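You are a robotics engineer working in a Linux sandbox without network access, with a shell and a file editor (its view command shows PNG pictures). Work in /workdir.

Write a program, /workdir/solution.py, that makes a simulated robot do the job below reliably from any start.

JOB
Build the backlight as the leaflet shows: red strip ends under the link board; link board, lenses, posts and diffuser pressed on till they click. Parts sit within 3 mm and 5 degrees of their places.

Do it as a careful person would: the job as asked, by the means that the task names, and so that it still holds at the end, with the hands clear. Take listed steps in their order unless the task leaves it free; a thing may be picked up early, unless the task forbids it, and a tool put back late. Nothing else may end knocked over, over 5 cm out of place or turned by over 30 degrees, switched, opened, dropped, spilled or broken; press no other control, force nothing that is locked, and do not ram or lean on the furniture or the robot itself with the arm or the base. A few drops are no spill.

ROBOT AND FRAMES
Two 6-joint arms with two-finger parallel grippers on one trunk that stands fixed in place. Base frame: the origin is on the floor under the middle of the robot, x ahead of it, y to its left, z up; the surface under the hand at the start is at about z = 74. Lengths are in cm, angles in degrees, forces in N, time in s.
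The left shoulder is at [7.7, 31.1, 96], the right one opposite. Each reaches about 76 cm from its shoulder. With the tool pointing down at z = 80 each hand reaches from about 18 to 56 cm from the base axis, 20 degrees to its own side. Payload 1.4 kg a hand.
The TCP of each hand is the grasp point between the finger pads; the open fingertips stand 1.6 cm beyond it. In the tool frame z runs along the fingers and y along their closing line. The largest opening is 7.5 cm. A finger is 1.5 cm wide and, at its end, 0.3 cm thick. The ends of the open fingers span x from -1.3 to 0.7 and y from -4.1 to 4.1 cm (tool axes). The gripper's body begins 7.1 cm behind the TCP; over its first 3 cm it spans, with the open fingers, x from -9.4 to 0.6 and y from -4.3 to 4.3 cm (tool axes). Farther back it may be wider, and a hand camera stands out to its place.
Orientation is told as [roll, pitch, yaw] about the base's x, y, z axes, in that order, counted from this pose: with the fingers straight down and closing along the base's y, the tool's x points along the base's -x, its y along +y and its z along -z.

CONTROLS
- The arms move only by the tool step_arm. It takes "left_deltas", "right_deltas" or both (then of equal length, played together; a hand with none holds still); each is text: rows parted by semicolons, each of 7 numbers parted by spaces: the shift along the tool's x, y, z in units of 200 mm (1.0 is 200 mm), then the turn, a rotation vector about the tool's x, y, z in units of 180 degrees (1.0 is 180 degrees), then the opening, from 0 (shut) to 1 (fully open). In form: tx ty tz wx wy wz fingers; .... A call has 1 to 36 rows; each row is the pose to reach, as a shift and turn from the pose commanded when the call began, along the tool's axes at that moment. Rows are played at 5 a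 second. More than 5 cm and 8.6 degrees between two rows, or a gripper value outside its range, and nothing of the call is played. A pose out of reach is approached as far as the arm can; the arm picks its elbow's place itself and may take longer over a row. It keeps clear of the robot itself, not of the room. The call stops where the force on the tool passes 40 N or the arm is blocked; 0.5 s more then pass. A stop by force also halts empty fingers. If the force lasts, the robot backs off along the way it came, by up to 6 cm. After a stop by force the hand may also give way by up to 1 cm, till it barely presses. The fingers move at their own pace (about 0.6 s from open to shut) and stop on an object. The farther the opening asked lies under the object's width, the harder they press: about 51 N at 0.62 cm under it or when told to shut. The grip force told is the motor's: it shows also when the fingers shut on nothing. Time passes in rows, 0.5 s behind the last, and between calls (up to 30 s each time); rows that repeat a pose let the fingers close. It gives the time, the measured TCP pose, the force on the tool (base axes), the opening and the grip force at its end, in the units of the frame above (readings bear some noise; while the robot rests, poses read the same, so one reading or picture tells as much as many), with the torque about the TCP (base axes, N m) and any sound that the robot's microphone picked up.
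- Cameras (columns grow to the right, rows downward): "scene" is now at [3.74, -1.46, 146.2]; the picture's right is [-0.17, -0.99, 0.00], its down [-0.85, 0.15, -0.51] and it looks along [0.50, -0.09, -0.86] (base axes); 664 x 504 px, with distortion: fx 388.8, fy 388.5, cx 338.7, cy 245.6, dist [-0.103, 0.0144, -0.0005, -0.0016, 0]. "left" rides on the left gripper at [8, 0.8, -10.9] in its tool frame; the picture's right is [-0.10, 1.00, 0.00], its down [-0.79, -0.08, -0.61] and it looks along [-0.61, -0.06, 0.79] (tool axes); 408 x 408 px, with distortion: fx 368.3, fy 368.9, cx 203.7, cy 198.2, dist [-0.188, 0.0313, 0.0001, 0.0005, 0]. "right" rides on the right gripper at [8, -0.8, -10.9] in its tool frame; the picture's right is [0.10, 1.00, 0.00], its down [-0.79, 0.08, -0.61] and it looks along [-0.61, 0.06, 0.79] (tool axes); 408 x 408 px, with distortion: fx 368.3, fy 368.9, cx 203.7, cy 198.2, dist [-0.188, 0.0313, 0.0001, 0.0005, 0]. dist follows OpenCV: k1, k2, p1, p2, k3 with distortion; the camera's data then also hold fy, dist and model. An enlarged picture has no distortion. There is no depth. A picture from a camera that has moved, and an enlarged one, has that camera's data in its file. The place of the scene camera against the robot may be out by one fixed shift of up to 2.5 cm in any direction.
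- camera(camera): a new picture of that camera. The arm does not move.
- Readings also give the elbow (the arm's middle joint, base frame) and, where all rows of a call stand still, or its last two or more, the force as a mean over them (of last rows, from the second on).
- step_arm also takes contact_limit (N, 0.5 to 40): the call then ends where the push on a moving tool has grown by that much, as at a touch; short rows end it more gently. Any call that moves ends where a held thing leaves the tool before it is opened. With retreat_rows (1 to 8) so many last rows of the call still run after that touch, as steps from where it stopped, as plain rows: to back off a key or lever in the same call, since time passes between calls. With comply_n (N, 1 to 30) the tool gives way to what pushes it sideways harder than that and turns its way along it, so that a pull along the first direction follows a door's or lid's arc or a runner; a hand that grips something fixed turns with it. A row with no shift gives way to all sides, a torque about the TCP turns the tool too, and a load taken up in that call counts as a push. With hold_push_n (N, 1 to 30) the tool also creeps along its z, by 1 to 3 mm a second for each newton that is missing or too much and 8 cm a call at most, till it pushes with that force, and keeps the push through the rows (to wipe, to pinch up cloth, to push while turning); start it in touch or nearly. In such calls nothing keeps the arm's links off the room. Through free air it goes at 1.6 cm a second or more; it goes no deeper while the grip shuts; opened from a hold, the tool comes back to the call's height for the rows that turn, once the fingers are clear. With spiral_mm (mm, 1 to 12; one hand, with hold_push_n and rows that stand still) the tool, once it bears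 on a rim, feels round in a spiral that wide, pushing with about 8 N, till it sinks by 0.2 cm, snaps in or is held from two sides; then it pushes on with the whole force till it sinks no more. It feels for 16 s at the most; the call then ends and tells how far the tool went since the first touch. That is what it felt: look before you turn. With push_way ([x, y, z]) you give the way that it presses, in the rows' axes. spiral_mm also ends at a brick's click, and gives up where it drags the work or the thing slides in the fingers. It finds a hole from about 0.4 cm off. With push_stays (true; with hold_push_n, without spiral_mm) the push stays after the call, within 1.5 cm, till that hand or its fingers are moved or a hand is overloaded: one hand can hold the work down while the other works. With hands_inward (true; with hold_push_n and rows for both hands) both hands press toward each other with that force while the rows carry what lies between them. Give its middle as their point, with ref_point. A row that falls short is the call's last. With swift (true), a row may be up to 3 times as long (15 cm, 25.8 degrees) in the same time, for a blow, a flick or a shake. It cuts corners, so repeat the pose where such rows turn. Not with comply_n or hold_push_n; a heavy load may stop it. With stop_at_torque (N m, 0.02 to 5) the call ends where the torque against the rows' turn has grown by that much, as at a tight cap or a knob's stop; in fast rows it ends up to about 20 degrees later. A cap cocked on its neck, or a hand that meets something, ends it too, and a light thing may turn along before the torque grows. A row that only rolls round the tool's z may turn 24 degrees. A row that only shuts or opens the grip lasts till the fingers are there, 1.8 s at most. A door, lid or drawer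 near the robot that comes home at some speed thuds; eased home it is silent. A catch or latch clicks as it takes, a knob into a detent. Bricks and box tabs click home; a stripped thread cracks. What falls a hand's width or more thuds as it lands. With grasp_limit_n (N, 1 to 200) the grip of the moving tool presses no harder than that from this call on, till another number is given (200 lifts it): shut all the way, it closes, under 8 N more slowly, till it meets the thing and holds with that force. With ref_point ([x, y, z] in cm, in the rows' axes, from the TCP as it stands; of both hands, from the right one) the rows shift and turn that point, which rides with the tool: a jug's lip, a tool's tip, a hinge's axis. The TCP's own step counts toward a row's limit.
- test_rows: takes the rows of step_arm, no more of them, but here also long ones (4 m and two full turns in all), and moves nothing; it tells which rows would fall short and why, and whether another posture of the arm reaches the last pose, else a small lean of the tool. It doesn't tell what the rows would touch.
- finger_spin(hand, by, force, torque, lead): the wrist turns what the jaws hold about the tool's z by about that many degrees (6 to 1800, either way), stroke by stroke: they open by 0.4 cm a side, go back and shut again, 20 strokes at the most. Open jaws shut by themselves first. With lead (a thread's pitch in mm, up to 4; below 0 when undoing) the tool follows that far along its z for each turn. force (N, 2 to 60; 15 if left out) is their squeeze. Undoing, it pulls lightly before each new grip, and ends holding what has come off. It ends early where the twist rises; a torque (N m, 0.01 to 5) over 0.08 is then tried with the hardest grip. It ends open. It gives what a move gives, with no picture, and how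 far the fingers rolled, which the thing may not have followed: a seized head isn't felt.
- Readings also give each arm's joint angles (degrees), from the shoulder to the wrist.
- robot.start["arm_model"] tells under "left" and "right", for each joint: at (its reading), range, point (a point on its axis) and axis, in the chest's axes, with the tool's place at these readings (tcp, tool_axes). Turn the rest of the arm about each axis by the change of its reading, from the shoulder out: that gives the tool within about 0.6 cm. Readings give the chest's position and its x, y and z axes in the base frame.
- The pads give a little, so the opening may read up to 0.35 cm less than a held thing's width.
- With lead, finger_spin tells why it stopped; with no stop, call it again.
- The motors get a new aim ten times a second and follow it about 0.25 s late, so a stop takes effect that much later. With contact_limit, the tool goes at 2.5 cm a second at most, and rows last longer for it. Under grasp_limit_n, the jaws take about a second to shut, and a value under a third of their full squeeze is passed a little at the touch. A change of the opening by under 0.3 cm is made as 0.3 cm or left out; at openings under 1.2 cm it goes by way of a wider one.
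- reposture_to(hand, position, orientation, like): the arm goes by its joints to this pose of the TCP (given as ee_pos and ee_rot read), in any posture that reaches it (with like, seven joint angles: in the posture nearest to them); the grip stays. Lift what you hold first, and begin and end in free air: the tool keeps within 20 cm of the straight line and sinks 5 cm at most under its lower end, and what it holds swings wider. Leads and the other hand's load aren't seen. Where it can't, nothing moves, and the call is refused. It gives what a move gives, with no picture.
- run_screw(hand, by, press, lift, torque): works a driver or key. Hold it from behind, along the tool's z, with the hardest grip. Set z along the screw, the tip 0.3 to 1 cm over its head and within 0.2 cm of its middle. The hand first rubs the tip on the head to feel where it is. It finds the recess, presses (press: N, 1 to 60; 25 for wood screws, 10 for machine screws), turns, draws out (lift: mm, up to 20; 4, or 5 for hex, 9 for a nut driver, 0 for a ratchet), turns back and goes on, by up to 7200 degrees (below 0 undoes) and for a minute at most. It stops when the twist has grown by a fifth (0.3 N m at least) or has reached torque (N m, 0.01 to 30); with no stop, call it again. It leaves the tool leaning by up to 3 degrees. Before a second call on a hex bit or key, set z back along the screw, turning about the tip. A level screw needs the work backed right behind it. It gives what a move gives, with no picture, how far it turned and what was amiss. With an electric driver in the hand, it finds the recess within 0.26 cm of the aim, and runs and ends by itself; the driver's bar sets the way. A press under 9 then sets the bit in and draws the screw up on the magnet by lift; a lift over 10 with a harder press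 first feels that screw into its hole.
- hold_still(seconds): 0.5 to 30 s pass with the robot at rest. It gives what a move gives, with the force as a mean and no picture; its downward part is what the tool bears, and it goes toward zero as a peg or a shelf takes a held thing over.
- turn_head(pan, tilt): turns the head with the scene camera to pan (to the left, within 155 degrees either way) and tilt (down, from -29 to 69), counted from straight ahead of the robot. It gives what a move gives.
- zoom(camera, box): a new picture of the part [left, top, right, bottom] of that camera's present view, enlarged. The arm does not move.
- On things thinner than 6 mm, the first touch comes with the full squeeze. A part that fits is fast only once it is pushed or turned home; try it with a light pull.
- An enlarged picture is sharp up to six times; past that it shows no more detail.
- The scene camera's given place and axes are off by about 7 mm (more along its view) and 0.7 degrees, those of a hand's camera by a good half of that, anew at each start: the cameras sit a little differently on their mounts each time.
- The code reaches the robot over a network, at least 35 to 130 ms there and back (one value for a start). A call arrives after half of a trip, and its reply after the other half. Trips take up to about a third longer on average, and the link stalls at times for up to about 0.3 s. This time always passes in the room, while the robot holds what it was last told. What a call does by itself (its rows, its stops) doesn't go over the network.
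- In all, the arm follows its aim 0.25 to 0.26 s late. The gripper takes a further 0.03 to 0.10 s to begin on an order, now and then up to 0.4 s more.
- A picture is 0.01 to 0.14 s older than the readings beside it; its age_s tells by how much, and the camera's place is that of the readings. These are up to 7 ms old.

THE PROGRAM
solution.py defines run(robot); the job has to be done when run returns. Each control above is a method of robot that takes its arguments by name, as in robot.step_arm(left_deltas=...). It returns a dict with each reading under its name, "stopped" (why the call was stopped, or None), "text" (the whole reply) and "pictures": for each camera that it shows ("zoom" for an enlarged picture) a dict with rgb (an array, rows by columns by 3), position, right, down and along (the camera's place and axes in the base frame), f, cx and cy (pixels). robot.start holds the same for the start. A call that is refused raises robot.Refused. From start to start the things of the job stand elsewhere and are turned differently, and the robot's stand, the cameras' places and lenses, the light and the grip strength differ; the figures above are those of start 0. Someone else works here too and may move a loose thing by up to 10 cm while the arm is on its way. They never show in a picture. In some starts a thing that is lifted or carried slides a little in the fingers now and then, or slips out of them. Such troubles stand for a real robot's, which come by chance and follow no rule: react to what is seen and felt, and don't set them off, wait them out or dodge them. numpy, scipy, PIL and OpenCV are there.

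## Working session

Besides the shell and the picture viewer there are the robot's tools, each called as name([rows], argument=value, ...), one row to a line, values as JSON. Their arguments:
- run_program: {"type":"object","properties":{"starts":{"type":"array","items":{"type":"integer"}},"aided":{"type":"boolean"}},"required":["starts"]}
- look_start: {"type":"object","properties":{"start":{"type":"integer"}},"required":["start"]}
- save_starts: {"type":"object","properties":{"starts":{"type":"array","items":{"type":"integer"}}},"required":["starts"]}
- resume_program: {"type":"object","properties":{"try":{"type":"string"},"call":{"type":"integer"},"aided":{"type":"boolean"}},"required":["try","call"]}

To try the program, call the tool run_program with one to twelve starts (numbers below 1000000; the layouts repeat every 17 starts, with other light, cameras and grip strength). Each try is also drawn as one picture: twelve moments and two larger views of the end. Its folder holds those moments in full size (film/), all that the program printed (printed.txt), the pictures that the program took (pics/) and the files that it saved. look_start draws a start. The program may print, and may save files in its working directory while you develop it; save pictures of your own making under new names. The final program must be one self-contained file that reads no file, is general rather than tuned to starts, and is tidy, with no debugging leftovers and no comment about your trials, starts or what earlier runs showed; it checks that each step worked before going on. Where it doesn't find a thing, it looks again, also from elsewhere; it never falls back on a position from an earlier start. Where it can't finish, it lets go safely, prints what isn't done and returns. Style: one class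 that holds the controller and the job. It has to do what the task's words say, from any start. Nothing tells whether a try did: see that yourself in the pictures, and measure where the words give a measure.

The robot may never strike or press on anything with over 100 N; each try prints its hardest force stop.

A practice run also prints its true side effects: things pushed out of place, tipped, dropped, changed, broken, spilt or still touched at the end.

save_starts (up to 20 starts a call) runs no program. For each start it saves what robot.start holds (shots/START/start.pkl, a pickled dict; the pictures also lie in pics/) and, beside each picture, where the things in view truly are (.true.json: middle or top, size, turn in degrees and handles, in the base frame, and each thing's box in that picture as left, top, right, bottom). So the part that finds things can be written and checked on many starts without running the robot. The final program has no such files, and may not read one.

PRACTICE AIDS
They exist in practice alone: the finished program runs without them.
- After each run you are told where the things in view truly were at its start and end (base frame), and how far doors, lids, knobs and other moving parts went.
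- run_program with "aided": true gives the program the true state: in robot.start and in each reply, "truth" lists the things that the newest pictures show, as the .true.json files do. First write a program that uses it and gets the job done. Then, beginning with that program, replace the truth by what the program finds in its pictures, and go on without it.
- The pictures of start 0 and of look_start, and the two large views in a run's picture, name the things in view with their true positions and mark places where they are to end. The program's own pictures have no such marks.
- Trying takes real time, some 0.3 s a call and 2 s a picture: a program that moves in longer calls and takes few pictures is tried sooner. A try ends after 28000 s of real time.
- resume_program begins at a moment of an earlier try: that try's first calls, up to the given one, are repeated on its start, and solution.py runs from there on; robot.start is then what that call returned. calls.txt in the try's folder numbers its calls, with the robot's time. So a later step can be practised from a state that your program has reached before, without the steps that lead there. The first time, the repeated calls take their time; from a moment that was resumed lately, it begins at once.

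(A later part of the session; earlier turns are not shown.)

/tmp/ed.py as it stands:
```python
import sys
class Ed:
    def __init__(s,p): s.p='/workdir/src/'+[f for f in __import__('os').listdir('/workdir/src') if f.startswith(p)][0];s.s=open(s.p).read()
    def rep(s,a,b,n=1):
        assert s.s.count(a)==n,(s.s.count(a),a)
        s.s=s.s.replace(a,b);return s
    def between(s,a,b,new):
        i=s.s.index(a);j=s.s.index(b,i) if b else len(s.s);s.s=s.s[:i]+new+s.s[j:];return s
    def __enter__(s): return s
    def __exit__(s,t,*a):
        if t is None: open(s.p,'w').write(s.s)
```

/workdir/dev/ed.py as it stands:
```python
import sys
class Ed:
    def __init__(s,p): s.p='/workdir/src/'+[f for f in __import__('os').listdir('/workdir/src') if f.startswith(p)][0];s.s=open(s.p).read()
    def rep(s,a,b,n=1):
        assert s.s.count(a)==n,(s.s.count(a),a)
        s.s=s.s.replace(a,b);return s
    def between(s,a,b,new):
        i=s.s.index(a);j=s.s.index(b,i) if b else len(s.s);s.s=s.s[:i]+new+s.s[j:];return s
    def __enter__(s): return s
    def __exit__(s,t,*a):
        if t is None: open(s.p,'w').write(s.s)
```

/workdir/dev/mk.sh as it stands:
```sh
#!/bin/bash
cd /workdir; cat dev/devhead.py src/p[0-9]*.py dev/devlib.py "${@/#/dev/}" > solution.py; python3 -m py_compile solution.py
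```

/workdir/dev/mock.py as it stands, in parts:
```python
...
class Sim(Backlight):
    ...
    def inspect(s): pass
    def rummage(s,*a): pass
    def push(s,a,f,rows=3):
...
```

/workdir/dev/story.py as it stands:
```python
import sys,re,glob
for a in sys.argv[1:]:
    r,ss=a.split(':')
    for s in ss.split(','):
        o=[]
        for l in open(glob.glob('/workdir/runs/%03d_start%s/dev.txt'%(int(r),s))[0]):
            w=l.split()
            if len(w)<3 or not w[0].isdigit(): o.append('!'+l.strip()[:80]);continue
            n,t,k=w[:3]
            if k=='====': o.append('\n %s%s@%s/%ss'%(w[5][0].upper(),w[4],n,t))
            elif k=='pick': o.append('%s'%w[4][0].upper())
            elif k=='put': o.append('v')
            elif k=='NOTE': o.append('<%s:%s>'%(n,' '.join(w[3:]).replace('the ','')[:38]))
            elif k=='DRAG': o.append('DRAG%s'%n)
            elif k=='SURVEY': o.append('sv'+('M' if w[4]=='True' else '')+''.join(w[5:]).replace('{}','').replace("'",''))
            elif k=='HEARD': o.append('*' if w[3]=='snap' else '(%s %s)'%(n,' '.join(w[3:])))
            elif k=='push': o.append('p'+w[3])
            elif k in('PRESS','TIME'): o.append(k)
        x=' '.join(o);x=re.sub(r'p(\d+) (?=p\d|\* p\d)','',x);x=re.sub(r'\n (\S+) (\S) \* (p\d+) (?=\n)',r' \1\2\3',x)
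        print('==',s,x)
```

View /tmp/a.png

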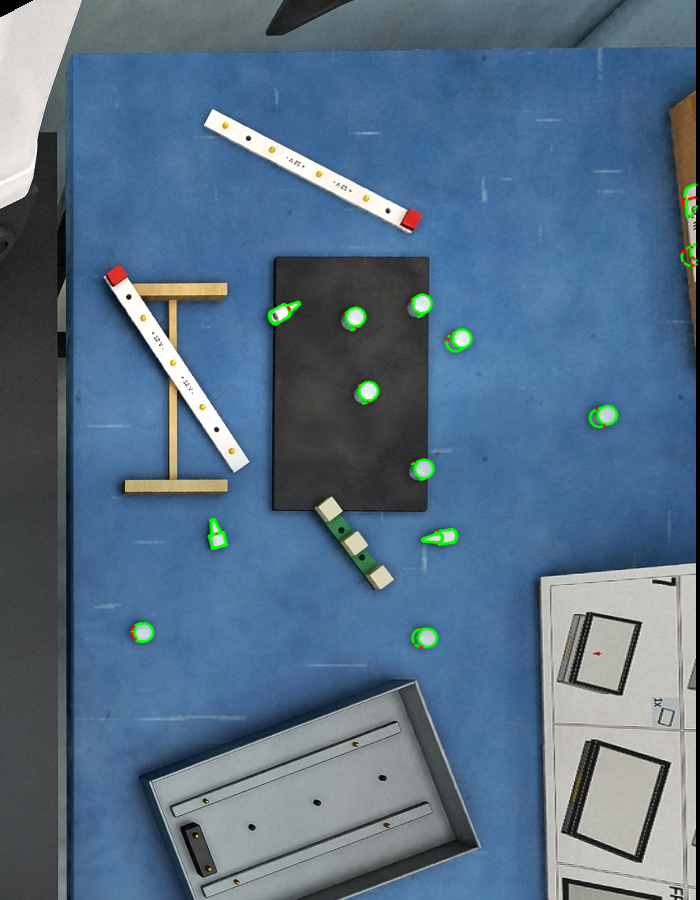

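```bash
cd /workdir/dev; cat > /tmp/e.py <<'EOF'
import sys;sys.path.insert(0,'/workdir/dev')
from ed import Ed
with Ed('p4') as e:
    e.rep("for mask in (table & ~other, tall | floor, tall))","for mask in (table & ~other, tall | floor | (spots[..., 0] > FARTHEST), tall))")
with Ed('p3') as e:
    e.rep("HOVER = 0.55 ","FARTHEST = 81.0                            # no hand gets to a part that lies farther ahead\nHOVER = 0.55 ")
EOF
python3 /tmp/e.py; python3 d3.py q 12:14 14:12; rm /tmp/surv_8_1.pk; sed -i 's/    def rummage(s,\*a): pass/    def rummage(s,*a): pass\n    def peer(s,*a): pass/' mock.py; python3 mock.py q 8:1; bash mk.sh
```

```text
14 9.9s
    {} strip [30.2, 27.8, 75.1] err [-0.14  0.04 -0.06] tilt 11/4 ax 7
     post [40.7, 33.4, 75.2] err [-0.23  0.02  0.13] tilt 90/90 ax 66
12 10.6s
    {} post [54.9, 43.6, 75.2] err [0.41 0.06 0.04] tilt 92/90 ax 93
     post [53.1, 27.2, 75.2] err [0.24 0.07 0.06] tilt 90/90 ax 89
     post [56.5, 24.4, 75.2] err [ 0.2  -0.04  0.06] tilt 90/90 ax 90
1 cpu 14 t 665 calls 319 pics 184 sL1 | sL10 v0@3.2 sL-19 | bR12 v0@0.0 bR1 | lL0 | lL0 | lL1 | lR2 | lL1 | lL1 | lL2 | lL3 | pL3 v0@0.0 pR0 | pL3 v0@0.0 pR1 | pL4 v0@0.0 pR1 | dR1 | <the backlight is built> 5 ['tall left [57.02 12.22 76.66]']
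/workdir/dev/mock.py:56: DeprecationWarning: Pickle, copy, and deepcopy support will be removed from itertools in Python 3.14.
  d,T=load(run_,st);d.survey();del d.park;start=d.robot.start;d.robot=None;d.numbers=None;pickle.dump((d.__dict__,start),open(f,'wb'))
/workdir/dev/mock.py:57: DeprecationWarning: Pickle, copy, and deepcopy support will be removed from itertools in Python 3.14.
  D,start=pickle.load(open(f,'rb'));d=Sim.__new__(Sim);d.__dict__.update(D);d.numbers=itertools.count(1000);d.robot=Mock(d,start);d.story=[]
```

run_program(starts=[17,18,20,22,26,27,30,33], aided=true)

```text
start 17: the program ran to its end; ended at 637 s after 495 calls; force stops 2, the hardest at 41 N; side effects: none; picture: runs/015_start17/film.png
truly, at the start (base frame, cm): backlight pan middle [42.7, -17.6, 75.6], turned -15.0 degrees; light strip middle [32.3, 11.0, 75.6], turned -90.0 degrees; light strip middle [37.7, 11.0, 75.6], turned -90.0 degrees; link board middle [70.8, 15.1, 74.5], turned 36.0 degrees; frosted lens middle [57.1, 23.9, 75.0], turned 65.0 degrees; frosted lens middle [37.7, 31.3, 74.5], turned -84.0 degrees; frosted lens middle [44.7, 30.5, 74.5], turned -111.0 degrees; frosted lens middle [33.2, -3.1, 74.5], turned 101.0 degrees; frosted lens middle [50.4, 14.7, 75.1], turned -47.0 degrees; frosted lens middle [65.1, 3.8, 74.5], turned -104.0 degrees; frosted lens middle [43.8, 14.0, 74.5], turned 173.0 degrees; frosted lens middle [61.7, -8.0, 74.5], turned 40.0 degrees; support post middle [36.4, 27.5, 74.6], turned -21.0 degrees; support post middle [50.2, 27.4, 74.6], turned -57.0 degrees; support post middle [43.4, 8.8, 74.6], turned 104.0 degrees; framed diffuser middle [43.4, -49.9, 75.0], turned -121.0 degrees
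truly, at the end (base frame, cm): backlight pan middle [37.5, -25.2, 75.6], turned 0.0 degrees; light strip middle [37.5, -21.0, 75.4], turned 0.0 degrees; light strip middle [37.4, -29.4, 75.4], turned 0.0 degrees; link board middle [37.2, -10.0, 74.5], turned -60.0 degrees; frosted lens middle [57.1, 23.9, 75.0], turned 65.0 degrees; frosted lens middle [37.7, 31.3, 74.5], turned -84.0 degrees; frosted lens middle [44.7, 30.5, 74.5], turned -111.0 degrees; frosted lens middle [33.2, -3.1, 74.5], turned 101.0 degrees; frosted lens middle [50.4, 14.7, 75.1], turned -47.0 degrees; frosted lens middle [65.1, 3.8, 74.5], turned -104.0 degrees; frosted lens middle [43.8, 14.0, 74.5], turned 173.0 degrees; frosted lens middle [61.7, -8.0, 74.5], turned 40.0 degrees; support post middle [36.4, 27.5, 74.6], turned -21.0 degrees; support post middle [50.2, 27.4, 74.6], turned -57.0 degrees; support post middle [39.9, 11.9, 74.6], turned 25.0 degrees; framed diffuser middle [43.4, -50.3, 75.0], turned -121.0 degrees
filled 2 t 636.6

start 18: the program ran to its end; ended at 903 s after 693 calls; force stops 1, the hardest at 43 N; side effects: none; picture: runs/015_start18/film.png
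truly, at the start (base frame, cm): backlight pan middle [45.2, -3.9, 75.6], turned -17.0 degrees; light strip middle [26.1, 5.5, 75.0], turned -85.0 degrees; light strip middle [21.7, 22.2, 74.4], turned -91.0 degrees; link board middle [38.6, 20.2, 74.8], turned -178.0 degrees; frosted lens middle [39.7, 45.3, 74.5], turned -127.0 degrees; frosted lens middle [58.2, 42.4, 74.5], turned -2.0 degrees; frosted lens middle [45.2, 11.1, 74.5], turned -94.0 degrees; frosted lens middle [37.1, 11.7, 74.5], turned 3.0 degrees; frosted lens middle [58.8, 12.5, 74.5], turned 85.0 degrees; frosted lens middle [66.2, 26.7, 74.5], turned 110.0 degrees; frosted lens middle [32.3, 12.0, 74.5], turned -155.0 degrees; support post middle [61.5, 26.3, 74.6], turned 52.0 degrees; support post middle [37.5, 27.3, 74.6], turned -104.0 degrees; support post middle [60.3, 18.3, 74.6], turned 42.0 degrees; framed diffuser middle [50.0, -42.8, 75.0], turned 93.0 degrees; strip rest middle [30.0, 26.0, 74.6], turned -90.0 degrees
truly, at the end (base frame, cm): backlight pan middle [44.5, -4.5, 75.6], turned -15.0 degrees; light strip middle [45.6, -0.4, 75.4], turned -15.0 degrees; light strip middle [43.4, -8.5, 75.4], turned -15.0 degrees; link board middle [34.1, -1.6, 76.3], turned 165.0 degrees; frosted lens middle [44.8, -0.2, 75.8], turned 157.0 degrees; frosted lens middle [37.6, -6.9, 75.8], turned -61.0 degrees; frosted lens middle [54.8, -2.9, 75.8], turned -116.0 degrees; frosted lens middle [49.8, -1.5, 75.8], turned -8.0 degrees; frosted lens middle [42.6, -8.3, 75.8], turned 12.0 degrees; frosted lens middle [47.6, -9.7, 75.8], turned 100.0 degrees; frosted lens middle [52.6, -11.0, 75.8], turned 69.0 degrees; frosted lens middle [39.8, 1.2, 75.8], turned -153.0 degrees; support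 post middle [61.5, 26.3, 74.6], turned 52.0 degrees; support post middle [33.5, -55.9, 75.3], turned -20.0 degrees; support post middle [60.3, 18.3, 74.6], turned 42.0 degrees; framed diffuser middle [49.8, -42.9, 75.0], turned 94.0 degrees
filled 11 t 903.3

start 20: the program ran to its end; ended at 811 s after 603 calls; force stops 0; side effects: none; picture: runs/015_start20/film.png
truly, at the start (base frame, cm): backlight pan middle [41.6, -15.7, 75.6], turned -122.0 degrees; light strip middle [20.8, 13.4, 75.1], turned 87.0 degrees; light strip middle [27.7, 16.0, 75.6], turned -90.0 degrees; link board middle [21.3, -13.4, 74.5], turned -23.0 degrees; frosted lens middle [49.6, 5.9, 75.1], turned -19.0 degrees; frosted lens middle [41.3, 33.8, 74.5], turned -28.0 degrees; frosted lens middle [45.3, 12.1, 75.1], turned 62.0 degrees; frosted lens middle [61.1, 15.6, 74.5], turned 55.0 degrees; frosted lens middle [43.8, 19.0, 75.1], turned -133.0 degrees; frosted lens middle [33.6, 32.4, 74.5], turned 12.0 degrees; frosted lens middle [54.6, 18.9, 74.5], turned 58.0 degrees; support post middle [41.5, 11.4, 75.2], turned 162.0 degrees; support post middle [51.7, 31.2, 74.6], turned 175.0 degrees; framed diffuser middle [39.7, -54.3, 75.0], turned 102.0 degrees; strip rest middle [25.0, 16.0, 74.6], turned -90.0 degrees; parts board middle [42.5, 16.0, 74.3], turned -90.0 degrees
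truly, at the end (base frame, cm): backlight pan middle [41.7, -15.8, 75.6], turned -122.0 degrees; light strip middle [38.1, -13.5, 75.4], turned -121.0 degrees; light strip middle [45.3, -17.9, 75.4], turned -121.0 degrees; link board middle [47.3, -6.6, 76.3], turned -122.0 degrees; frosted lens middle [48.4, -12.8, 75.8], turned -36.0 degrees; frosted lens middle [41.2, -8.4, 75.8], turned -131.0 degrees; frosted lens middle [40.3, -26.1, 75.8], turned 21.0 degrees; frosted lens middle [35.8, -17.3, 75.8], turned 1.0 degrees; frosted lens middle [43.0, -21.7, 75.8], turned -165.0 degrees; frosted lens middle [33.1, -21.7, 75.8], turned -112.0 degrees; frosted lens middle [38.5, -12.9, 75.8], turned 5.0 degrees; frosted lens middle [45.7, -17.3, 75.8], turned -121.0 degrees; support post middle [31.8, -3.4, 75.3], turned -40.0 degrees; support post middle [33.4, -7.0, 74.6], turned 10.0 degrees; support post middle [60.3, 23.4, 74.6], turned 170.0 degrees; framed diffuser middle [39.7, -54.3, 75.0], turned 102.0 degrees
filled 11 t 810.6

start 22: the program ran to its end; ended at 947 s after 743 calls; force stops 0; side effects: none; picture: runs/015_start22/film.png
truly, at the start (base frame, cm): backlight pan middle [38.2, -7.8, 75.6], turned -91.0 degrees; light strip middle [19.6, 19.0, 75.6], turned -89.0 degrees; light strip middle [25.0, 19.1, 75.6], turned -89.0 degrees; link board middle [51.0, 17.7, 75.0], turned 80.0 degrees; frosted lens middle [53.0, 23.6, 74.5], turned -76.0 degrees; frosted lens middle [25.5, 1.6, 74.5], turned -151.0 degrees; frosted lens middle [54.7, -5.1, 74.5], turned -29.0 degrees; frosted lens middle [24.3, -9.3, 74.5], turned 10.0 degrees; frosted lens middle [49.8, 1.3, 74.5], turned 169.0 degrees; frosted lens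 middle [32.0, 25.7, 74.5], turned -161.0 degrees; frosted lens middle [32.0, 12.8, 74.5], turned 8.0 degrees; frosted lens middle [58.8, 33.2, 74.5], turned 128.0 degrees; support post middle [30.0, 34.8, 74.6], turned 22.0 degrees; support post middle [36.1, 6.5, 74.6], turned -88.0 degrees; support post middle [46.3, 39.3, 74.6], turned 77.0 degrees; framed diffuser middle [37.6, -40.7, 75.0], turned -177.0 degrees
truly, at the end (base frame, cm): backlight pan middle [36.3, -9.4, 75.6], turned -88.0 degrees; light strip middle [32.2, -9.5, 75.4], turned -88.0 degrees; light strip middle [40.6, -9.4, 75.4], turned -88.0 degrees; link board middle [36.0, 1.4, 76.3], turned 92.0 degrees; frosted lens middle [40.9, -19.0, 75.8], turned -105.0 degrees; frosted lens middle [40.6, -8.6, 75.8], turned -172.0 degrees; frosted lens middle [32.5, -19.1, 75.8], turned 1.0 degrees; frosted lens middle [40.4, -3.4, 75.8], turned -38.0 degrees; frosted lens middle [32.1, -8.7, 75.8], turned 138.0 degrees; frosted lens middle [31.9, -3.5, 75.8], turned 159.0 degrees; frosted lens middle [40.7, -13.8, 75.8], turned -28.0 degrees; frosted lens middle [32.3, -13.9, 75.8], turned 70.0 degrees; support post middle [30.0, 34.8, 74.6], turned 22.0 degrees; support post middle [36.1, 6.5, 74.6], turned -88.0 degrees; support post middle [25.3, -54.6, 74.6], turned 38.0 degrees; framed diffuser middle [37.6, -40.7, 75.0], turned -177.0 degrees
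filled 11 t 947.3

start 26: the program ran to its end; ended at 559 s after 449 calls; force stops 0; side effects: none; picture: runs/015_start26/film.png
truly, at the start (base frame, cm): backlight pan middle [44.7, -23.7, 75.6], turned -91.0 degrees; light strip middle [37.1, 6.6, 75.3], turned 96.0 degrees; light strip middle [46.1, 29.8, 74.4], turned 175.0 degrees; link board middle [29.4, -19.7, 74.5], turned -11.0 degrees; frosted lens middle [48.1, 0.6, 75.1], turned 178.0 degrees; frosted lens middle [32.3, -9.8, 74.5], turned -53.0 degrees; frosted lens middle [44.4, 20.4, 75.1], turned -79.0 degrees; frosted lens middle [54.1, -7.2, 74.5], turned -29.0 degrees; frosted lens middle [53.7, 23.6, 74.9], turned -74.0 degrees; frosted lens middle [65.2, 7.2, 74.5], turned -83.0 degrees; frosted lens middle [64.6, -13.5, 74.5], turned 158.0 degrees; frosted lens middle [27.0, 13.6, 74.5], turned 16.0 degrees; support post middle [72.5, 17.2, 74.6], turned 39.0 degrees; support post middle [44.4, -2.2, 74.8], turned -105.0 degrees; support post middle [59.3, -16.2, 74.6], turned 152.0 degrees; framed diffuser middle [53.1, -54.0, 75.0], turned -86.0 degrees
truly, at the end (base frame, cm): backlight pan middle [44.6, -23.7, 75.6], turned -91.0 degrees; light strip middle [48.9, -23.8, 75.4], turned -91.0 degrees; light strip middle [40.4, -23.6, 75.4], turned -91.0 degrees; link board middle [44.9, -12.9, 76.3], turned -91.0 degrees; frosted lens middle [31.8, -58.1, 74.5], turned 114.0 degrees; frosted lens middle [49.0, -17.8, 75.8], turned -85.0 degrees; frosted lens middle [44.4, 20.4, 75.1], turned -79.0 degrees; frosted lens middle [54.1, -7.2, 74.5], turned -29.0 degrees; frosted lens middle [53.7, 23.6, 74.9], turned -74.0 degrees; frosted lens middle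 [65.2, 7.2, 74.5], turned -83.0 degrees; frosted lens middle [64.6, -13.5, 74.5], turned 158.0 degrees; frosted lens middle [27.0, 13.6, 74.5], turned 16.0 degrees; support post middle [72.5, 17.2, 74.6], turned 39.0 degrees; support post middle [44.4, -2.2, 74.8], turned -105.0 degrees; support post middle [59.3, -16.2, 74.6], turned 152.0 degrees; framed diffuser middle [53.1, -54.0, 75.0], turned -86.0 degrees
filled 3 t 558.7

start 27: the program ran to its end; ended at 550 s after 440 calls; force stops 0; side effects: none; picture: runs/015_start27/film.png
truly, at the start (base frame, cm): backlight pan middle [41.2, -19.4, 75.6], turned 1.0 degrees; light strip middle [35.0, 21.3, 75.6], turned -88.0 degrees; light strip middle [40.6, 21.4, 75.6], turned -81.0 degrees; link board middle [61.2, 14.3, 75.0], turned -118.0 degrees; frosted lens middle [46.1, 23.9, 75.1], turned 12.0 degrees; frosted lens middle [63.0, 0.6, 74.5], turned 4.0 degrees; frosted lens middle [58.2, 32.5, 75.1], turned 161.0 degrees; frosted lens middle [76.3, 15.0, 74.5], turned -72.0 degrees; frosted lens middle [48.1, 9.2, 75.1], turned 64.0 degrees; frosted lens middle [41.7, 3.0, 74.5], turned 165.0 degrees; frosted lens middle [47.3, 39.8, 74.5], turned -1.0 degrees; frosted lens middle [29.4, 36.8, 74.5], turned 44.0 degrees; support post middle [28.3, 18.9, 74.6], turned -70.0 degrees; support post middle [48.4, -4.8, 74.6], turned -1.0 degrees; support post middle [72.6, 27.0, 74.6], turned -130.0 degrees; framed diffuser middle [50.5, -52.9, 75.0], turned -22.0 degrees
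truly, at the end (base frame, cm): backlight pan middle [41.2, -19.4, 75.6], turned 1.0 degrees; light strip middle [40.7, -36.2, 74.4], turned 180.0 degrees; light strip middle [41.1, -15.2, 75.4], turned 1.0 degrees; link board middle [61.2, 14.3, 75.0], turned -118.0 degrees; frosted lens middle [46.1, 23.9, 75.1], turned 12.0 degrees; frosted lens middle [63.0, 0.6, 74.5], turned 4.0 degrees; frosted lens middle [58.2, 32.5, 75.1], turned 161.0 degrees; frosted lens middle [76.3, 15.0, 74.5], turned -72.0 degrees; frosted lens middle [48.1, 9.2, 75.1], turned 64.0 degrees; frosted lens middle [41.7, 3.0, 74.5], turned 165.0 degrees; frosted lens middle [47.3, 39.8, 74.5], turned -1.0 degrees; frosted lens middle [29.4, 36.8, 74.5], turned 44.0 degrees; support post middle [28.3, 18.9, 74.6], turned -70.0 degrees; support post middle [48.4, -4.8, 74.6], turned -1.0 degrees; support post middle [72.6, 27.0, 74.6], turned -130.0 degrees; framed diffuser middle [50.5, -52.9, 75.0], turned -22.0 degrees
filled 1 t 550.0

start 30: the program ran to its end; ended at 421 s after 345 calls; force stops 0; side effects: none; picture: runs/015_start30/film.png
truly, at the start (base frame, cm): backlight pan middle [44.7, -22.2, 75.6], turned 94.0 degrees; light strip middle [31.2, 4.9, 75.6], turned -89.0 degrees; light strip middle [36.6, 5.0, 75.6], turned -89.0 degrees; link board middle [46.3, 5.2, 75.1], turned -25.0 degrees; frosted lens middle [52.0, 9.1, 75.1], turned 66.0 degrees; frosted lens middle [62.5, 19.1, 74.5], turned -171.0 degrees; frosted lens middle [53.1, -4.9, 74.5], turned -93.0 degrees; frosted lens middle [31.1, -12.3, 74.5], turned -144.0 degrees; frosted lens middle [67.6, 20.7, 74.5], turned 26.0 degrees; frosted lens middle [42.2, 16.7, 74.5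], turned 60.0 degrees; frosted lens middle [56.8, 22.3, 75.1], turned 49.0 degrees; frosted lens middle [61.0, -12.4, 74.5], turned 179.0 degrees; support post middle [64.6, -6.2, 74.6], turned 160.0 degrees; support post middle [67.9, 0.5, 74.6], turned -89.0 degrees; support post middle [41.7, 23.5, 74.6], turned -23.0 degrees; framed diffuser middle [48.8, -57.2, 75.0], turned 1.0 degrees
truly, at the end (base frame, cm): backlight pan middle [44.7, -22.2, 75.6], turned 94.0 degrees; light strip middle [31.2, 4.9, 75.6], turned -89.0 degrees; light strip middle [43.4, -24.1, 77.6], turned 0.0 degrees; link board middle [46.3, 5.2, 75.1], turned -25.0 degrees; frosted lens middle [52.0, 9.1, 75.1], turned 66.0 degrees; frosted lens middle [62.5, 19.1, 74.5], turned -171.0 degrees; frosted lens middle [53.1, -4.9, 74.5], turned -93.0 degrees; frosted lens middle [31.1, -12.3, 74.5], turned -144.0 degrees; frosted lens middle [67.6, 20.7, 74.5], turned 26.0 degrees; frosted lens middle [42.2, 16.7, 74.5], turned 60.0 degrees; frosted lens middle [56.8, 22.3, 75.1], turned 49.0 degrees; frosted lens middle [61.0, -12.4, 74.5], turned 179.0 degrees; support post middle [64.6, -6.2, 74.6], turned 160.0 degrees; support post middle [67.9, 0.5, 74.6], turned -89.0 degrees; support post middle [41.7, 23.5, 74.6], turned -23.0 degrees; framed diffuser middle [48.8, -57.2, 75.0], turned 1.0 degrees
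filled 0 t 421.2

start 33: the program ran to its end; ended at 481 s after 375 calls; force stops 0; side effects: none; picture: runs/015_start33/film.png
truly, at the start (base frame, cm): backlight pan middle [30.7, -21.2, 75.6], turned 158.0 degrees; light strip middle [23.0, 15.8, 75.6], turned -91.0 degrees; link board middle [28.3, 10.3, 74.5], turned -5.0 degrees; frosted lens middle [54.2, 33.8, 74.5], turned -91.0 degrees; frosted lens middle [54.7, 18.4, 74.5], turned -149.0 degrees; frosted lens middle [49.3, 18.4, 74.5], turned -145.0 degrees; frosted lens middle [39.5, 21.4, 75.1], turned -20.0 degrees; frosted lens middle [46.6, -1.2, 74.5], turned -132.0 degrees; frosted lens middle [26.0, 38.3, 74.5], turned -64.0 degrees; frosted lens middle [60.0, 17.9, 74.5], turned -35.0 degrees; frosted lens middle [23.9, 1.7, 74.5], turned 176.0 degrees; support post middle [34.7, 4.9, 75.2], turned 40.0 degrees; support post middle [54.3, 5.3, 74.6], turned 127.0 degrees; support post middle [46.4, 32.6, 74.6], turned 71.0 degrees; framed diffuser middle [31.0, -57.1, 75.0], turned -126.0 degrees; leaflet middle [63.8, -21.6, 87.3], turned -90.0 degrees
truly, at the end (base frame, cm): backlight pan middle [30.7, -21.2, 75.6], turned 158.0 degrees; light strip middle [39.6, -37.6, 74.4], turned 0.0 degrees; link board middle [28.3, 10.3, 74.5], turned -5.0 degrees; frosted lens middle [54.2, 33.8, 74.5], turned -91.0 degrees; frosted lens middle [54.7, 18.4, 74.5], turned -149.0 degrees; frosted lens middle [49.3, 18.4, 74.5], turned -145.0 degrees; frosted lens middle [39.5, 21.4, 75.1], turned -20.0 degrees; frosted lens middle [46.6, -1.2, 74.5], turned -132.0 degrees; frosted lens middle [26.0, 38.3, 74.5], turned -64.0 degrees; frosted lens middle [60.0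, 17.9, 74.5], turned -35.0 degrees; frosted lens middle [23.9, 1.7, 74.5], turned 176.0 degrees; support post middle [34.7, 4.9, 75.2], turned 40.0 degrees; support post middle [54.3, 5.3, 74.6], turned 127.0 degrees; support post middle [46.4, 32.6, 74.6], turned 71.0 degrees; framed diffuser middle [31.0, -57.1, 75.0], turned -126.0 degrees; strip rest middle [20.3, 15.8, 74.6], turned -91.0 degrees
filled 0 t 480.6
```

```bash
cd /workdir/dev; python3 story.py 15:17,18,20,22,26,27,30,33 | cut -c1-1100
```

```text
== 17 svM sv 
 S0@28/51s L 
 S1@59/90s L sv v R <109:strip does not go down> v R sv 
 B2@157/206s DRAG157 sv L <187:pan is not where it was> svM <196:left arm stopped: stopped in row 13 (l> sv R <226:board came down beside its place> v R <260:board came down beside its place> p8.00 p14.00 p20.00 p26.00 p32.00 p34.55 <279:right arm stopped: stopped in row 3 (r> p35.62 <280:right arm stopped: stopped in row 8 (r> p38 <281:board did not click> v L v R v R v R v R v R v R v R v R v R <482:gave up on a board> v <495:not done: board, lens, lens, lens, len>
== 18 svM sv 
 S0@29/55s L 
 S1@54/85s L sv 
 B2@97/127s R <108:something keeps fingers from board> L <114:board does not lie as it did> L p8.00 * p14.00 
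 L3@143/199s L p8.00 * p14.00 
 L4@171/229s L p8.00 * p14.00 
 L5@197/261s R <200:lens does not lie as it did> R <223:lens came down beside its place> p8.00 * p14.00 
 L6@240/315s R * p8.00 
 L7@267/343s L * p8.00 
 L8@293/378s L <317:lens came down beside its place> p8.00 * p14.00 
 L9@338/427s L p8.00 * p14.00 
 L10@365/461s L * p8.00 
 P11@397/496s L v R p8.00 p14.00 p20.00 p26.00 <446:right arm stopped: stopped in row 6 (r> p32.00 <447:post did not click> <452:post has turned in fingers> p8.00 p14.00 p20.00 p26.00 p32.00 <468:right arm stopped: stopped in row 4 (r> p35.30 <469:post did not click> p8.00 p14.00 p20.00 p26.00 <487:right arm stopped: stopped in row 6 (r> p32.00 <488:right arm stopped: stopped in row 11 (> p38.00 <489:post did not click> p8.00 p14.00 p20.00 p26.00 <507:right arm stopped: stopped in row 7 (r> p32.00 <508:right arm stopped: stopped in row 10 (> p38.00 <509:post did not click> p8.00 p14.00 p20.00 p26.00 <527:right arm stopped: stopped in row 6 (r> p32.00 <528:right arm stopped: stopped in row 12 (> p38.00 <529:post did not click> v R p8.00 p14.00 p20.00 p26.00 <565:right arm stopped: stopped in row 5 (r> p32.00 <566:right arm stopped: stopped in row 10 (> p38.00 <567:post did not click> <596:post can't be lined up> v <607:post does not lie as it did> R v R p8.00 p14.00 p20.00 p26.00 <674:right arm stopped: stopped in row 6 (r> p32.00 <675:right arm stopped: stopped in row 10 (> p38.00 <6
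== 20 svM sv 
 S0@29/53s R 
 S1@60/93s R <71:right arm stopped: stopped in row 10 (> sv L sv 
 B2@123/163s R <135:board has turned in fingers> v R p8.00 p14.00 p20.00 p26.00 <174:right arm stopped: stopped in row 5 (r> p32.00 <175:right arm stopped: stopped in row 9 (r> p38.00 <176:board did not click> p8.00 p14.00 * p20.00 
 L3@195/268s R p8.00 * p14.00 
 L4@225/302s R <227:lens does not lie as it did> sv L p8.00 * p14.00 
 L5@267/355s R p8.00 * p14.00 
 L6@300/402s R * p8.00 
 L7@326/441s L <362:lens can't be lined up> * p8.00 
 L8@382/506s L p8.00 * p14.00 
 L9@415/546s L <427:fingers missed lens> sv L <465:lens came down beside its place> * p8.00 
 L10@481/623s L * p8.00 
 P11@510/660s L v R <536:post needs another grasp> R <551:post has turned in fingers> v <561:post does not lie as it did> sv{lens:-1,post:1} L <586:post has turned in fingers> <590:post has turned in fingers> <591:there is no place for post> <592:there is no place for post> <593:there is no place for post> <594:there is no place for post> <595:there is no place for post> <596:gave up on a post> <603:not done: post, post, post, diffuser, >
== 22 svM sv 
 S0@29/54s L <52:strip does not go down> v R 
 S1@91/137s L <106:left arm stopped: stopped in row 6 (le> sv L sv sv 
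 B2@160/208s L p8.00 p14.00 p20.00 p26.00 * <185:left arm stopped: stopped in row 7 (le> p32.00 
 L3@188/246s R <224:lens can't be lined up> p8.00 * p14.00 
 L4@246/311s R <279:lens can't be lined up> * p8.00 
 L5@306/371s R p8.00 * p14.00 
 L6@343/411s R <345:lens needs another grasp> R <349:lens does not lie as it did> sv R <369:something keeps fingers from lens> sv R <381:lens does not lie as it did> R <384:right arm stopped: a pose is out of re> R <389:lens does not lie as it did> sv L * p8.00 
 L7@427/534s L * p8.00 
 L8@452/564s L p8.00 * p14.00 
 L9@481/596s L * p8.00 
 L10@512/631s R * p8.00 
 P11@539/670s L <553:post has turned in fingers> v L <582:post came down beside its place> <586:post has turned in fingers> <608:post can't be lined up> v R <658:post came down beside its place> <662:post has turned in fingers> <666:pan is not where it was> svM <686:post came down beside its place> <712:post can't be lined up> <728:post came down beside its place> <730:gave up on a post> v <740:post does not lie as it did> <743:not done: post, post, post, diffuser, >
== 26 svM sv 
 S0@29/53s R 
 S1@58/94s L v R <105:strip does not go down> v R sv 
 B2@150/216s R p8.00 p14.00 * p20.00 
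 L3@180/257s R p8.00 p14.00 p20.00 <207:lens did not click> <209:right arm stopped: stopped in row 5 (r> <212:lens has left fingers> sv{lens:1} R * <253:lens can't be lined up> <274:lens can't be lined up> <295:lens can't be lined up> v R <336:lens can't be lined up> <357:lens can't be lined up> <378:lens can't be lined up> v R <413:lens came down beside its place> <434:lens can't be lined up> <436:gave up on a lens> v <449:not done: lens, lens, lens, lens, lens>
== 27 svM sv 
 S0@29/52s L 
 S1@64/94s L v R <109:strip does not go down> <128:strip is not down on its place> R <155:strip does not go down> <168:strip does not go down> v R <214:strip does not go down> <235:strip can't be lined up> v R <273:strip does not go down> v R v R v R v R v R v R v R v <435:gave up on a strip> <440:not done: strip, board, lens, lens, le>
== 30 svM sv 
 S0@29/51s R <54:strip does not go down> v R <85:strip came down beside its place> v R <123:strip came down beside its place> v R v R <174:strip does not go down> v R v R v R v R v R v R v R v R v <340:gave up on a strip> <345:not done: strip, strip, board, lens, l>
== 33 svM{strip:1} sv{strip:1} 
 S0@28/51s L v R <78:strip came down beside its place> <95:strip does not go down> <116:strip can't be lined up> v R <159:strip can't be lined up> v R v R v R v R v R v R v R v R v R v R v <370:gave up on a strip> <375:not done: strip, strip, board, lens, l>
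```

```bash
cd /workdir/dev; cat lg.sh land.py q4.py; bash lg.sh 15 30 28 130 "guess|blot|peak|seat " 150 | head -90
```

```text
#!/bin/bash
# lg.sh run start from to [exclude regex]
awk -v a=$3 -v b=$4 '$1>=a && $1<=b' /workdir/runs/$(printf %03d $1)_start$2/dev.txt | grep -v -E "${5:-zzzz}" | sed -E 's/ +/ /g; s/([^0-9])0\.([0-9])/\1.\2/g' | cut -c1-${6:-150}
import sys,re,glob,numpy as np
V=lambda l:np.array([float(x) for x in l[l.index('[')+1:l.index(']')].split()])
f=lambda v:' '.join('%5.2f'%x for x in v)
for a in sys.argv[1:]:
    r,ss=a.split(':')
    for s in ss.split(','):
        L=open(glob.glob('/workdir/runs/%03d_start%s/dev.txt'%(int(r),s))[0]).read().split('\n');nm=0
        for i,l in enumerate(L):
            w=l.split()
            if len(w)<3: continue
            if w[2]=='====': kind=w[5]
            if w[2]=='pick': hand=w[4][0]
            if w[2]=='miss': m=V(l);nm+=1
            if w[2]=='down': dn=V(l)
            if w[2]=='true' and 'err' in l: tr=V(l)
            if w[2]=='seen':
                nx=[x.split()[2:4] for x in L[i+1:i+8] if len(x.split())>3]
                res='beside' if nx[0][0]=='NOTE' else ' '.join(x[1] for x in nx if x[0]=='push')
                print(s,w[0],kind[0],hand,nm,'hover',f(-m[:3]),'| down',f(dn[:3]),'| seen',f(V(l)[:5]),'|',res);nm=0
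from rp import *
import sys
for s in sys.argv[2].split(','):
    M=module(int(sys.argv[1]),s);globals().update({k:v for k,v in vars(M).items() if not k.startswith('__')})
    out=[]
    class D(M.Dev):
        def log(s,*a):
            if a[0]=='down': s.rec('down')
            if a[0]=='seen down': s.rec('seen')
        def line_up(s,arm,place):
            M.Dev.line_up(s,arm,place);s.pl=place;s.rec('hover')
        def rec(s,tag):
            arm=s.holder();th=arm.grasp.thing
            T=[t for t in s.robot.truth if NAMES.get(t['name'])==th.kind];P=[t for t in s.robot.truth if 'pan' in t['name']]
            if P: s.tp=true_pose(P[0])
            if tag=='down' or not T: return
            c=SHAPES[th.kind].corners;B=s.tp@inverse(s.where(s.pan));m=carry(B@s.where(th),(c.min(0)+c.max(0))/2)
            t=min(T,key=lambda t:norm(m-t['centre']));e=m-t['centre'];cam=B@s.where(arm.camera);los=unit(m-cam[:3,3]);right=cam[:3,0];down=np.cross(los,right)
            goal=carry(B@s.pl(0),(c.min(0)+c.max(0))/2);d=np.array(t['centre'])-goal;out_=unit(los*(1,1,0))
            rows=s.sensitivity(th,m)-s.sensitivity(s.pan,m);C=rows@s.covariance@rows.T
            print(s_,s.robot.n,th.kind,arm.hand[0],tag,'lean %2.0f los %2.0f'%(angle(s.where(arm)[:3,2],-Z),angle(los,-Z)),'err los %.2f (sd %.2f) r %.2f d %.2f'%(e@los,np.sqrt(los@C[:3,:3]@los),e@right,e@down),'| true off out %.2f side %.2f z %.2f tilt %d'%(d@out_,d@np.cross(Z,out_),d[2],t['tilt']))
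    s_=s;play(M,D)
29 51 SURVEY moved False {}
29 51 ==== SEAT 0 strip
29 51 pick strip right [36.37 4.94 75.26] .65 2.80 1.80 [-.02 -.00 1.23] .24 False
36 63 at grasp [.12 .03 .08 .15 -.35 .04]
36 63 target err [.21 .05 .06] tilt 0/0
37 64 width 1.71 [-.02 -.12 -.08 .35 -.15 -.04]
39 66 hold ((.99 105 1) (.99 105 0)) [-.02 -.00 -.15 -.13 .24 -.07]
39 66 true err [.18 .00 .18] tilt 1/1
39 66 holding 2.20 None
41 72 hold ((.97 105 0) (.97 103 0)) [-.00 -.00 .01 -.08 -.07 -.02]
41 72 true err [-.01 -.05 .13] tilt 0/1
43 74 hold ((.97 105 0) (.97 105 0)) [-.00 .00 -.00 .16 -.02 .05]
43 74 true err [-.03 .01 .24] tilt 1/1
45 76 hold ((1.00 105 0) (1.00 103 0)) [-.00 .00 .01 .14 -.07 .02]
45 76 true err [-.06 .02 .12] tilt 1/1
45 76 miss .54 [.10 -.09 .00 .08 -.44 -.18]
47 77 hold ((1.00 103 0) (1.00 103 0)) [-.00 .00 .00 .07 .00 .01]
47 77 true err [-.11 .01 .14] tilt 0/1
47 77 miss .46 [.09 .01 .00 .17 -.49 -.02]
49 78 hold ((1.00 103 0) (1.00 103 0)) [-.00 .00 .00 .04 .01 .01]
49 78 true err [-.10 .01 .14] tilt 0/1
49 78 miss .46 [.09 .01 .00 .15 -.55 -.02]
51 79 hold ((1.00 103 0) (1.00 103 0)) [.00 .00 -.00 .04 .00 .00]
51 79 true err [-.08 .02 .14] tilt 0/1
51 79 miss .46 [.07 .01 .00 .14 -.61 -.03]
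52 81 down [.19 .03 .60 .22 -.04 -.09]
53 81 hold ((1.00 103 0) (1.00 103 0)) [.00 .00 -.00 .02 -.01 .00]
53 81 true err [-.11 .03 .14] tilt 0/0
53 81 seen down [.20 .04 .63 .25 -.05 -.09]
54 83 pushed [.17 .01 .62 .23 .03 -.10]
54 83 NOTE the strip does not go down
56 86 holding 11.19 (4.61 -8.07 0 [44.95 -30.00 77.21])
58 90 hold ((.99 105 0) (.99 105 0)) [.01 .00 -.01 .07 -.01 .00]
58 90 true err [-.07 -.13 .19] tilt 0/0
62 96 put [-.06 .02 -.34 -.03 -.19 -.20]
65 99 pick strip right [44.93 -29.98 77.23] -19.11 -12.69 1.80 [-3.02 .00 1.23] .41 False
72 105 at grasp [-.01 .10 .09 -.14 .07 .12]
72 105 target err [.00 -.06 -.00] tilt 0/0
73 107 width 1.71 [.01 .10 -.09 .14 .07 -.12]
75 109 hold ((.91 110 0) (.93 110 0)) [.02 -.00 -.14 -.21 .09 .09]
75 109 true err [-.05 -.18 .09] tilt 0/0
75 109 holding 6.42 None
77 112 hold ((.93 110 0) (.95 110 0)) [.01 -.00 -.02 -.11 .14 -.05]
77 112 true err [-.05 -.00 .17] tilt 0/1
79 114 hold ((.93 110 0) (.93 111 0)) [.00 -.00 -.01 -.08 .27 -.03]
79 114 true err [-.03 -.03 .16] tilt 1/1
81 116 hold ((.95 110 0) (.95 110 0)) [.00 .00 -.01 .06 .08 .01]
81 116 true err [-.04 -.05 .21] tilt 1/1
81 116 miss .53 [-.02 -.07 .00 -.18 .13 .10]
83 117 hold ((.94 110 0) (.93 111 0)) [.00 -.00 -.01 -.04 .03 -.00]
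83 117 true err [-.05 .02 .20] tilt 1/1
83 117 miss .52 [-.04 -.02 .00 -.02 .23 -.05]
84 119 down [.32 .08 .66 .18 -1.01 -.01]
85 119 hold ((.94 110 0) (.94 110 0)) [.00 -.00 -.00 .01 -.00 -.00]
85 119 true err [-.09 -.02 .09] tilt 1/1
85 119 seen down [.33 .10 .68 .21 -1.05 .02]
85 119 NOTE the strip came down beside its place
87 122 holding 15.43 (5.19 -5.07 0 [44.95 -30.00 77.19])
89 126 hold ((.93 110 0) (.93 111 0)) [.01 -.00 -.02 .06 -.34 .03]
89 126 true err [-.13 -.06 .17] tilt 0/0
93 132 put [.06 .04 -.43 .05 -.36 .05]
96 135 pick strip right [45.06 -29.96 77.20] -10.60 -10.23 1.28 [-10.76 -.02 1.87] .36 False
103 144 at grasp [-.02 .03 -.03 -.02 -.13 .06]
103 144 target err [-.01 -.02 -.00] tilt 0/0
104 146 width 1.29 [-.03 .02 .03 .13 .02 -.06]
106 148 hold ((.95 84 1) (.93 87 0)) [.01 .03 .08 -.19 -.64 -.05]
106 148 true err [-.09 -.10 .07] tilt 1/0
106 148 holding .38 None
108 151 hold ((.98 85 0) (.98 86 0)) [-.00 .00 .02 -.11 -.29 -.08]
108 151 true err [-.04 -.04 .14] tilt 1/2
110 153 hold ((.93 86 0) (.94 85 0)) [-.00 .00 -.00 .05 .01 .02]
110 153 true err [-.05 -.06 .06] tilt 1/0
112 154 hold ((.92 85 0) (.92 85 0)) [-.00 .00 -.00 .05 .12 .04]
112 154 true err [-.00 -.07 .11] tilt 1/1
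112 154 miss .52 [-.27 .06 .00 .15 .18 .04]
114 156 hold ((.82 85 0) (.89 84 0)) [-.07 .02 -.04 .53 3.48 .85]
114 156 true err [.11 -.04 .06] tilt 3/1
114 156 miss .47 [.03 .03 .00 .92 -4.04 .86]
117 159 hold ((.94 84 0) (.93 84 0)) [.03 -.00 -.04 .21 -.08 .13]
117 159 true err [.17 -.07 .03] tilt 1/4
117 159 miss .53 [-.08 -.03 .00 .15 .20 .06]
119 160 hold ((.90 84 0) (.94 83 0)) [.02 -.00 -.04 .20 .16 .12]
119 160 true err [.05 -.04 .05] tilt 1/3
119 160 miss .47 [.15 .03 .00 .55 -.15 .19]
121 161 hold ((.95 84 0) (.93 85 0)) [.01 .00 .00 -.01 -.16 .01]
121 161 true err [.09 -.01 .04] tilt 2/4
121 161 miss .45 [-.09 -.00 .00 .39 .58 .17]
122 163 down [.30 -.08 .52 -.41 -1.19 -.17]
123 163 hold ((.93 85 0) (.94 83 0)) [.01 -.00 -.01 .02 -.16 .00]
123 163 true err [.10 -.08 -.05] tilt 1/4
```

```bash
cd /workdir; grep -l "spiral" dev/*.py runs/*/solution.py | head
```

```text
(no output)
```

```bash
cd /workdir/dev; (timeout 570 python3 q4.py 15 18,30,17 > /tmp/q4a.txt 2>&1 & timeout 570 python3 q4.py 15 20,22,26 > /tmp/q4b.txt 2>&1; wait); cat /tmp/q4a.txt /tmp/q4b.txt | wc -l; grep -h hover /tmp/q4a.txt /tmp/q4b.txt | awk '{print $1,$2,$3,$4,$7,$9,"los",$12,$14,"r",$16,"d",$18}' | sort -k3,3 -s | column -c 200
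```

```text
130bash: column: command not found
```

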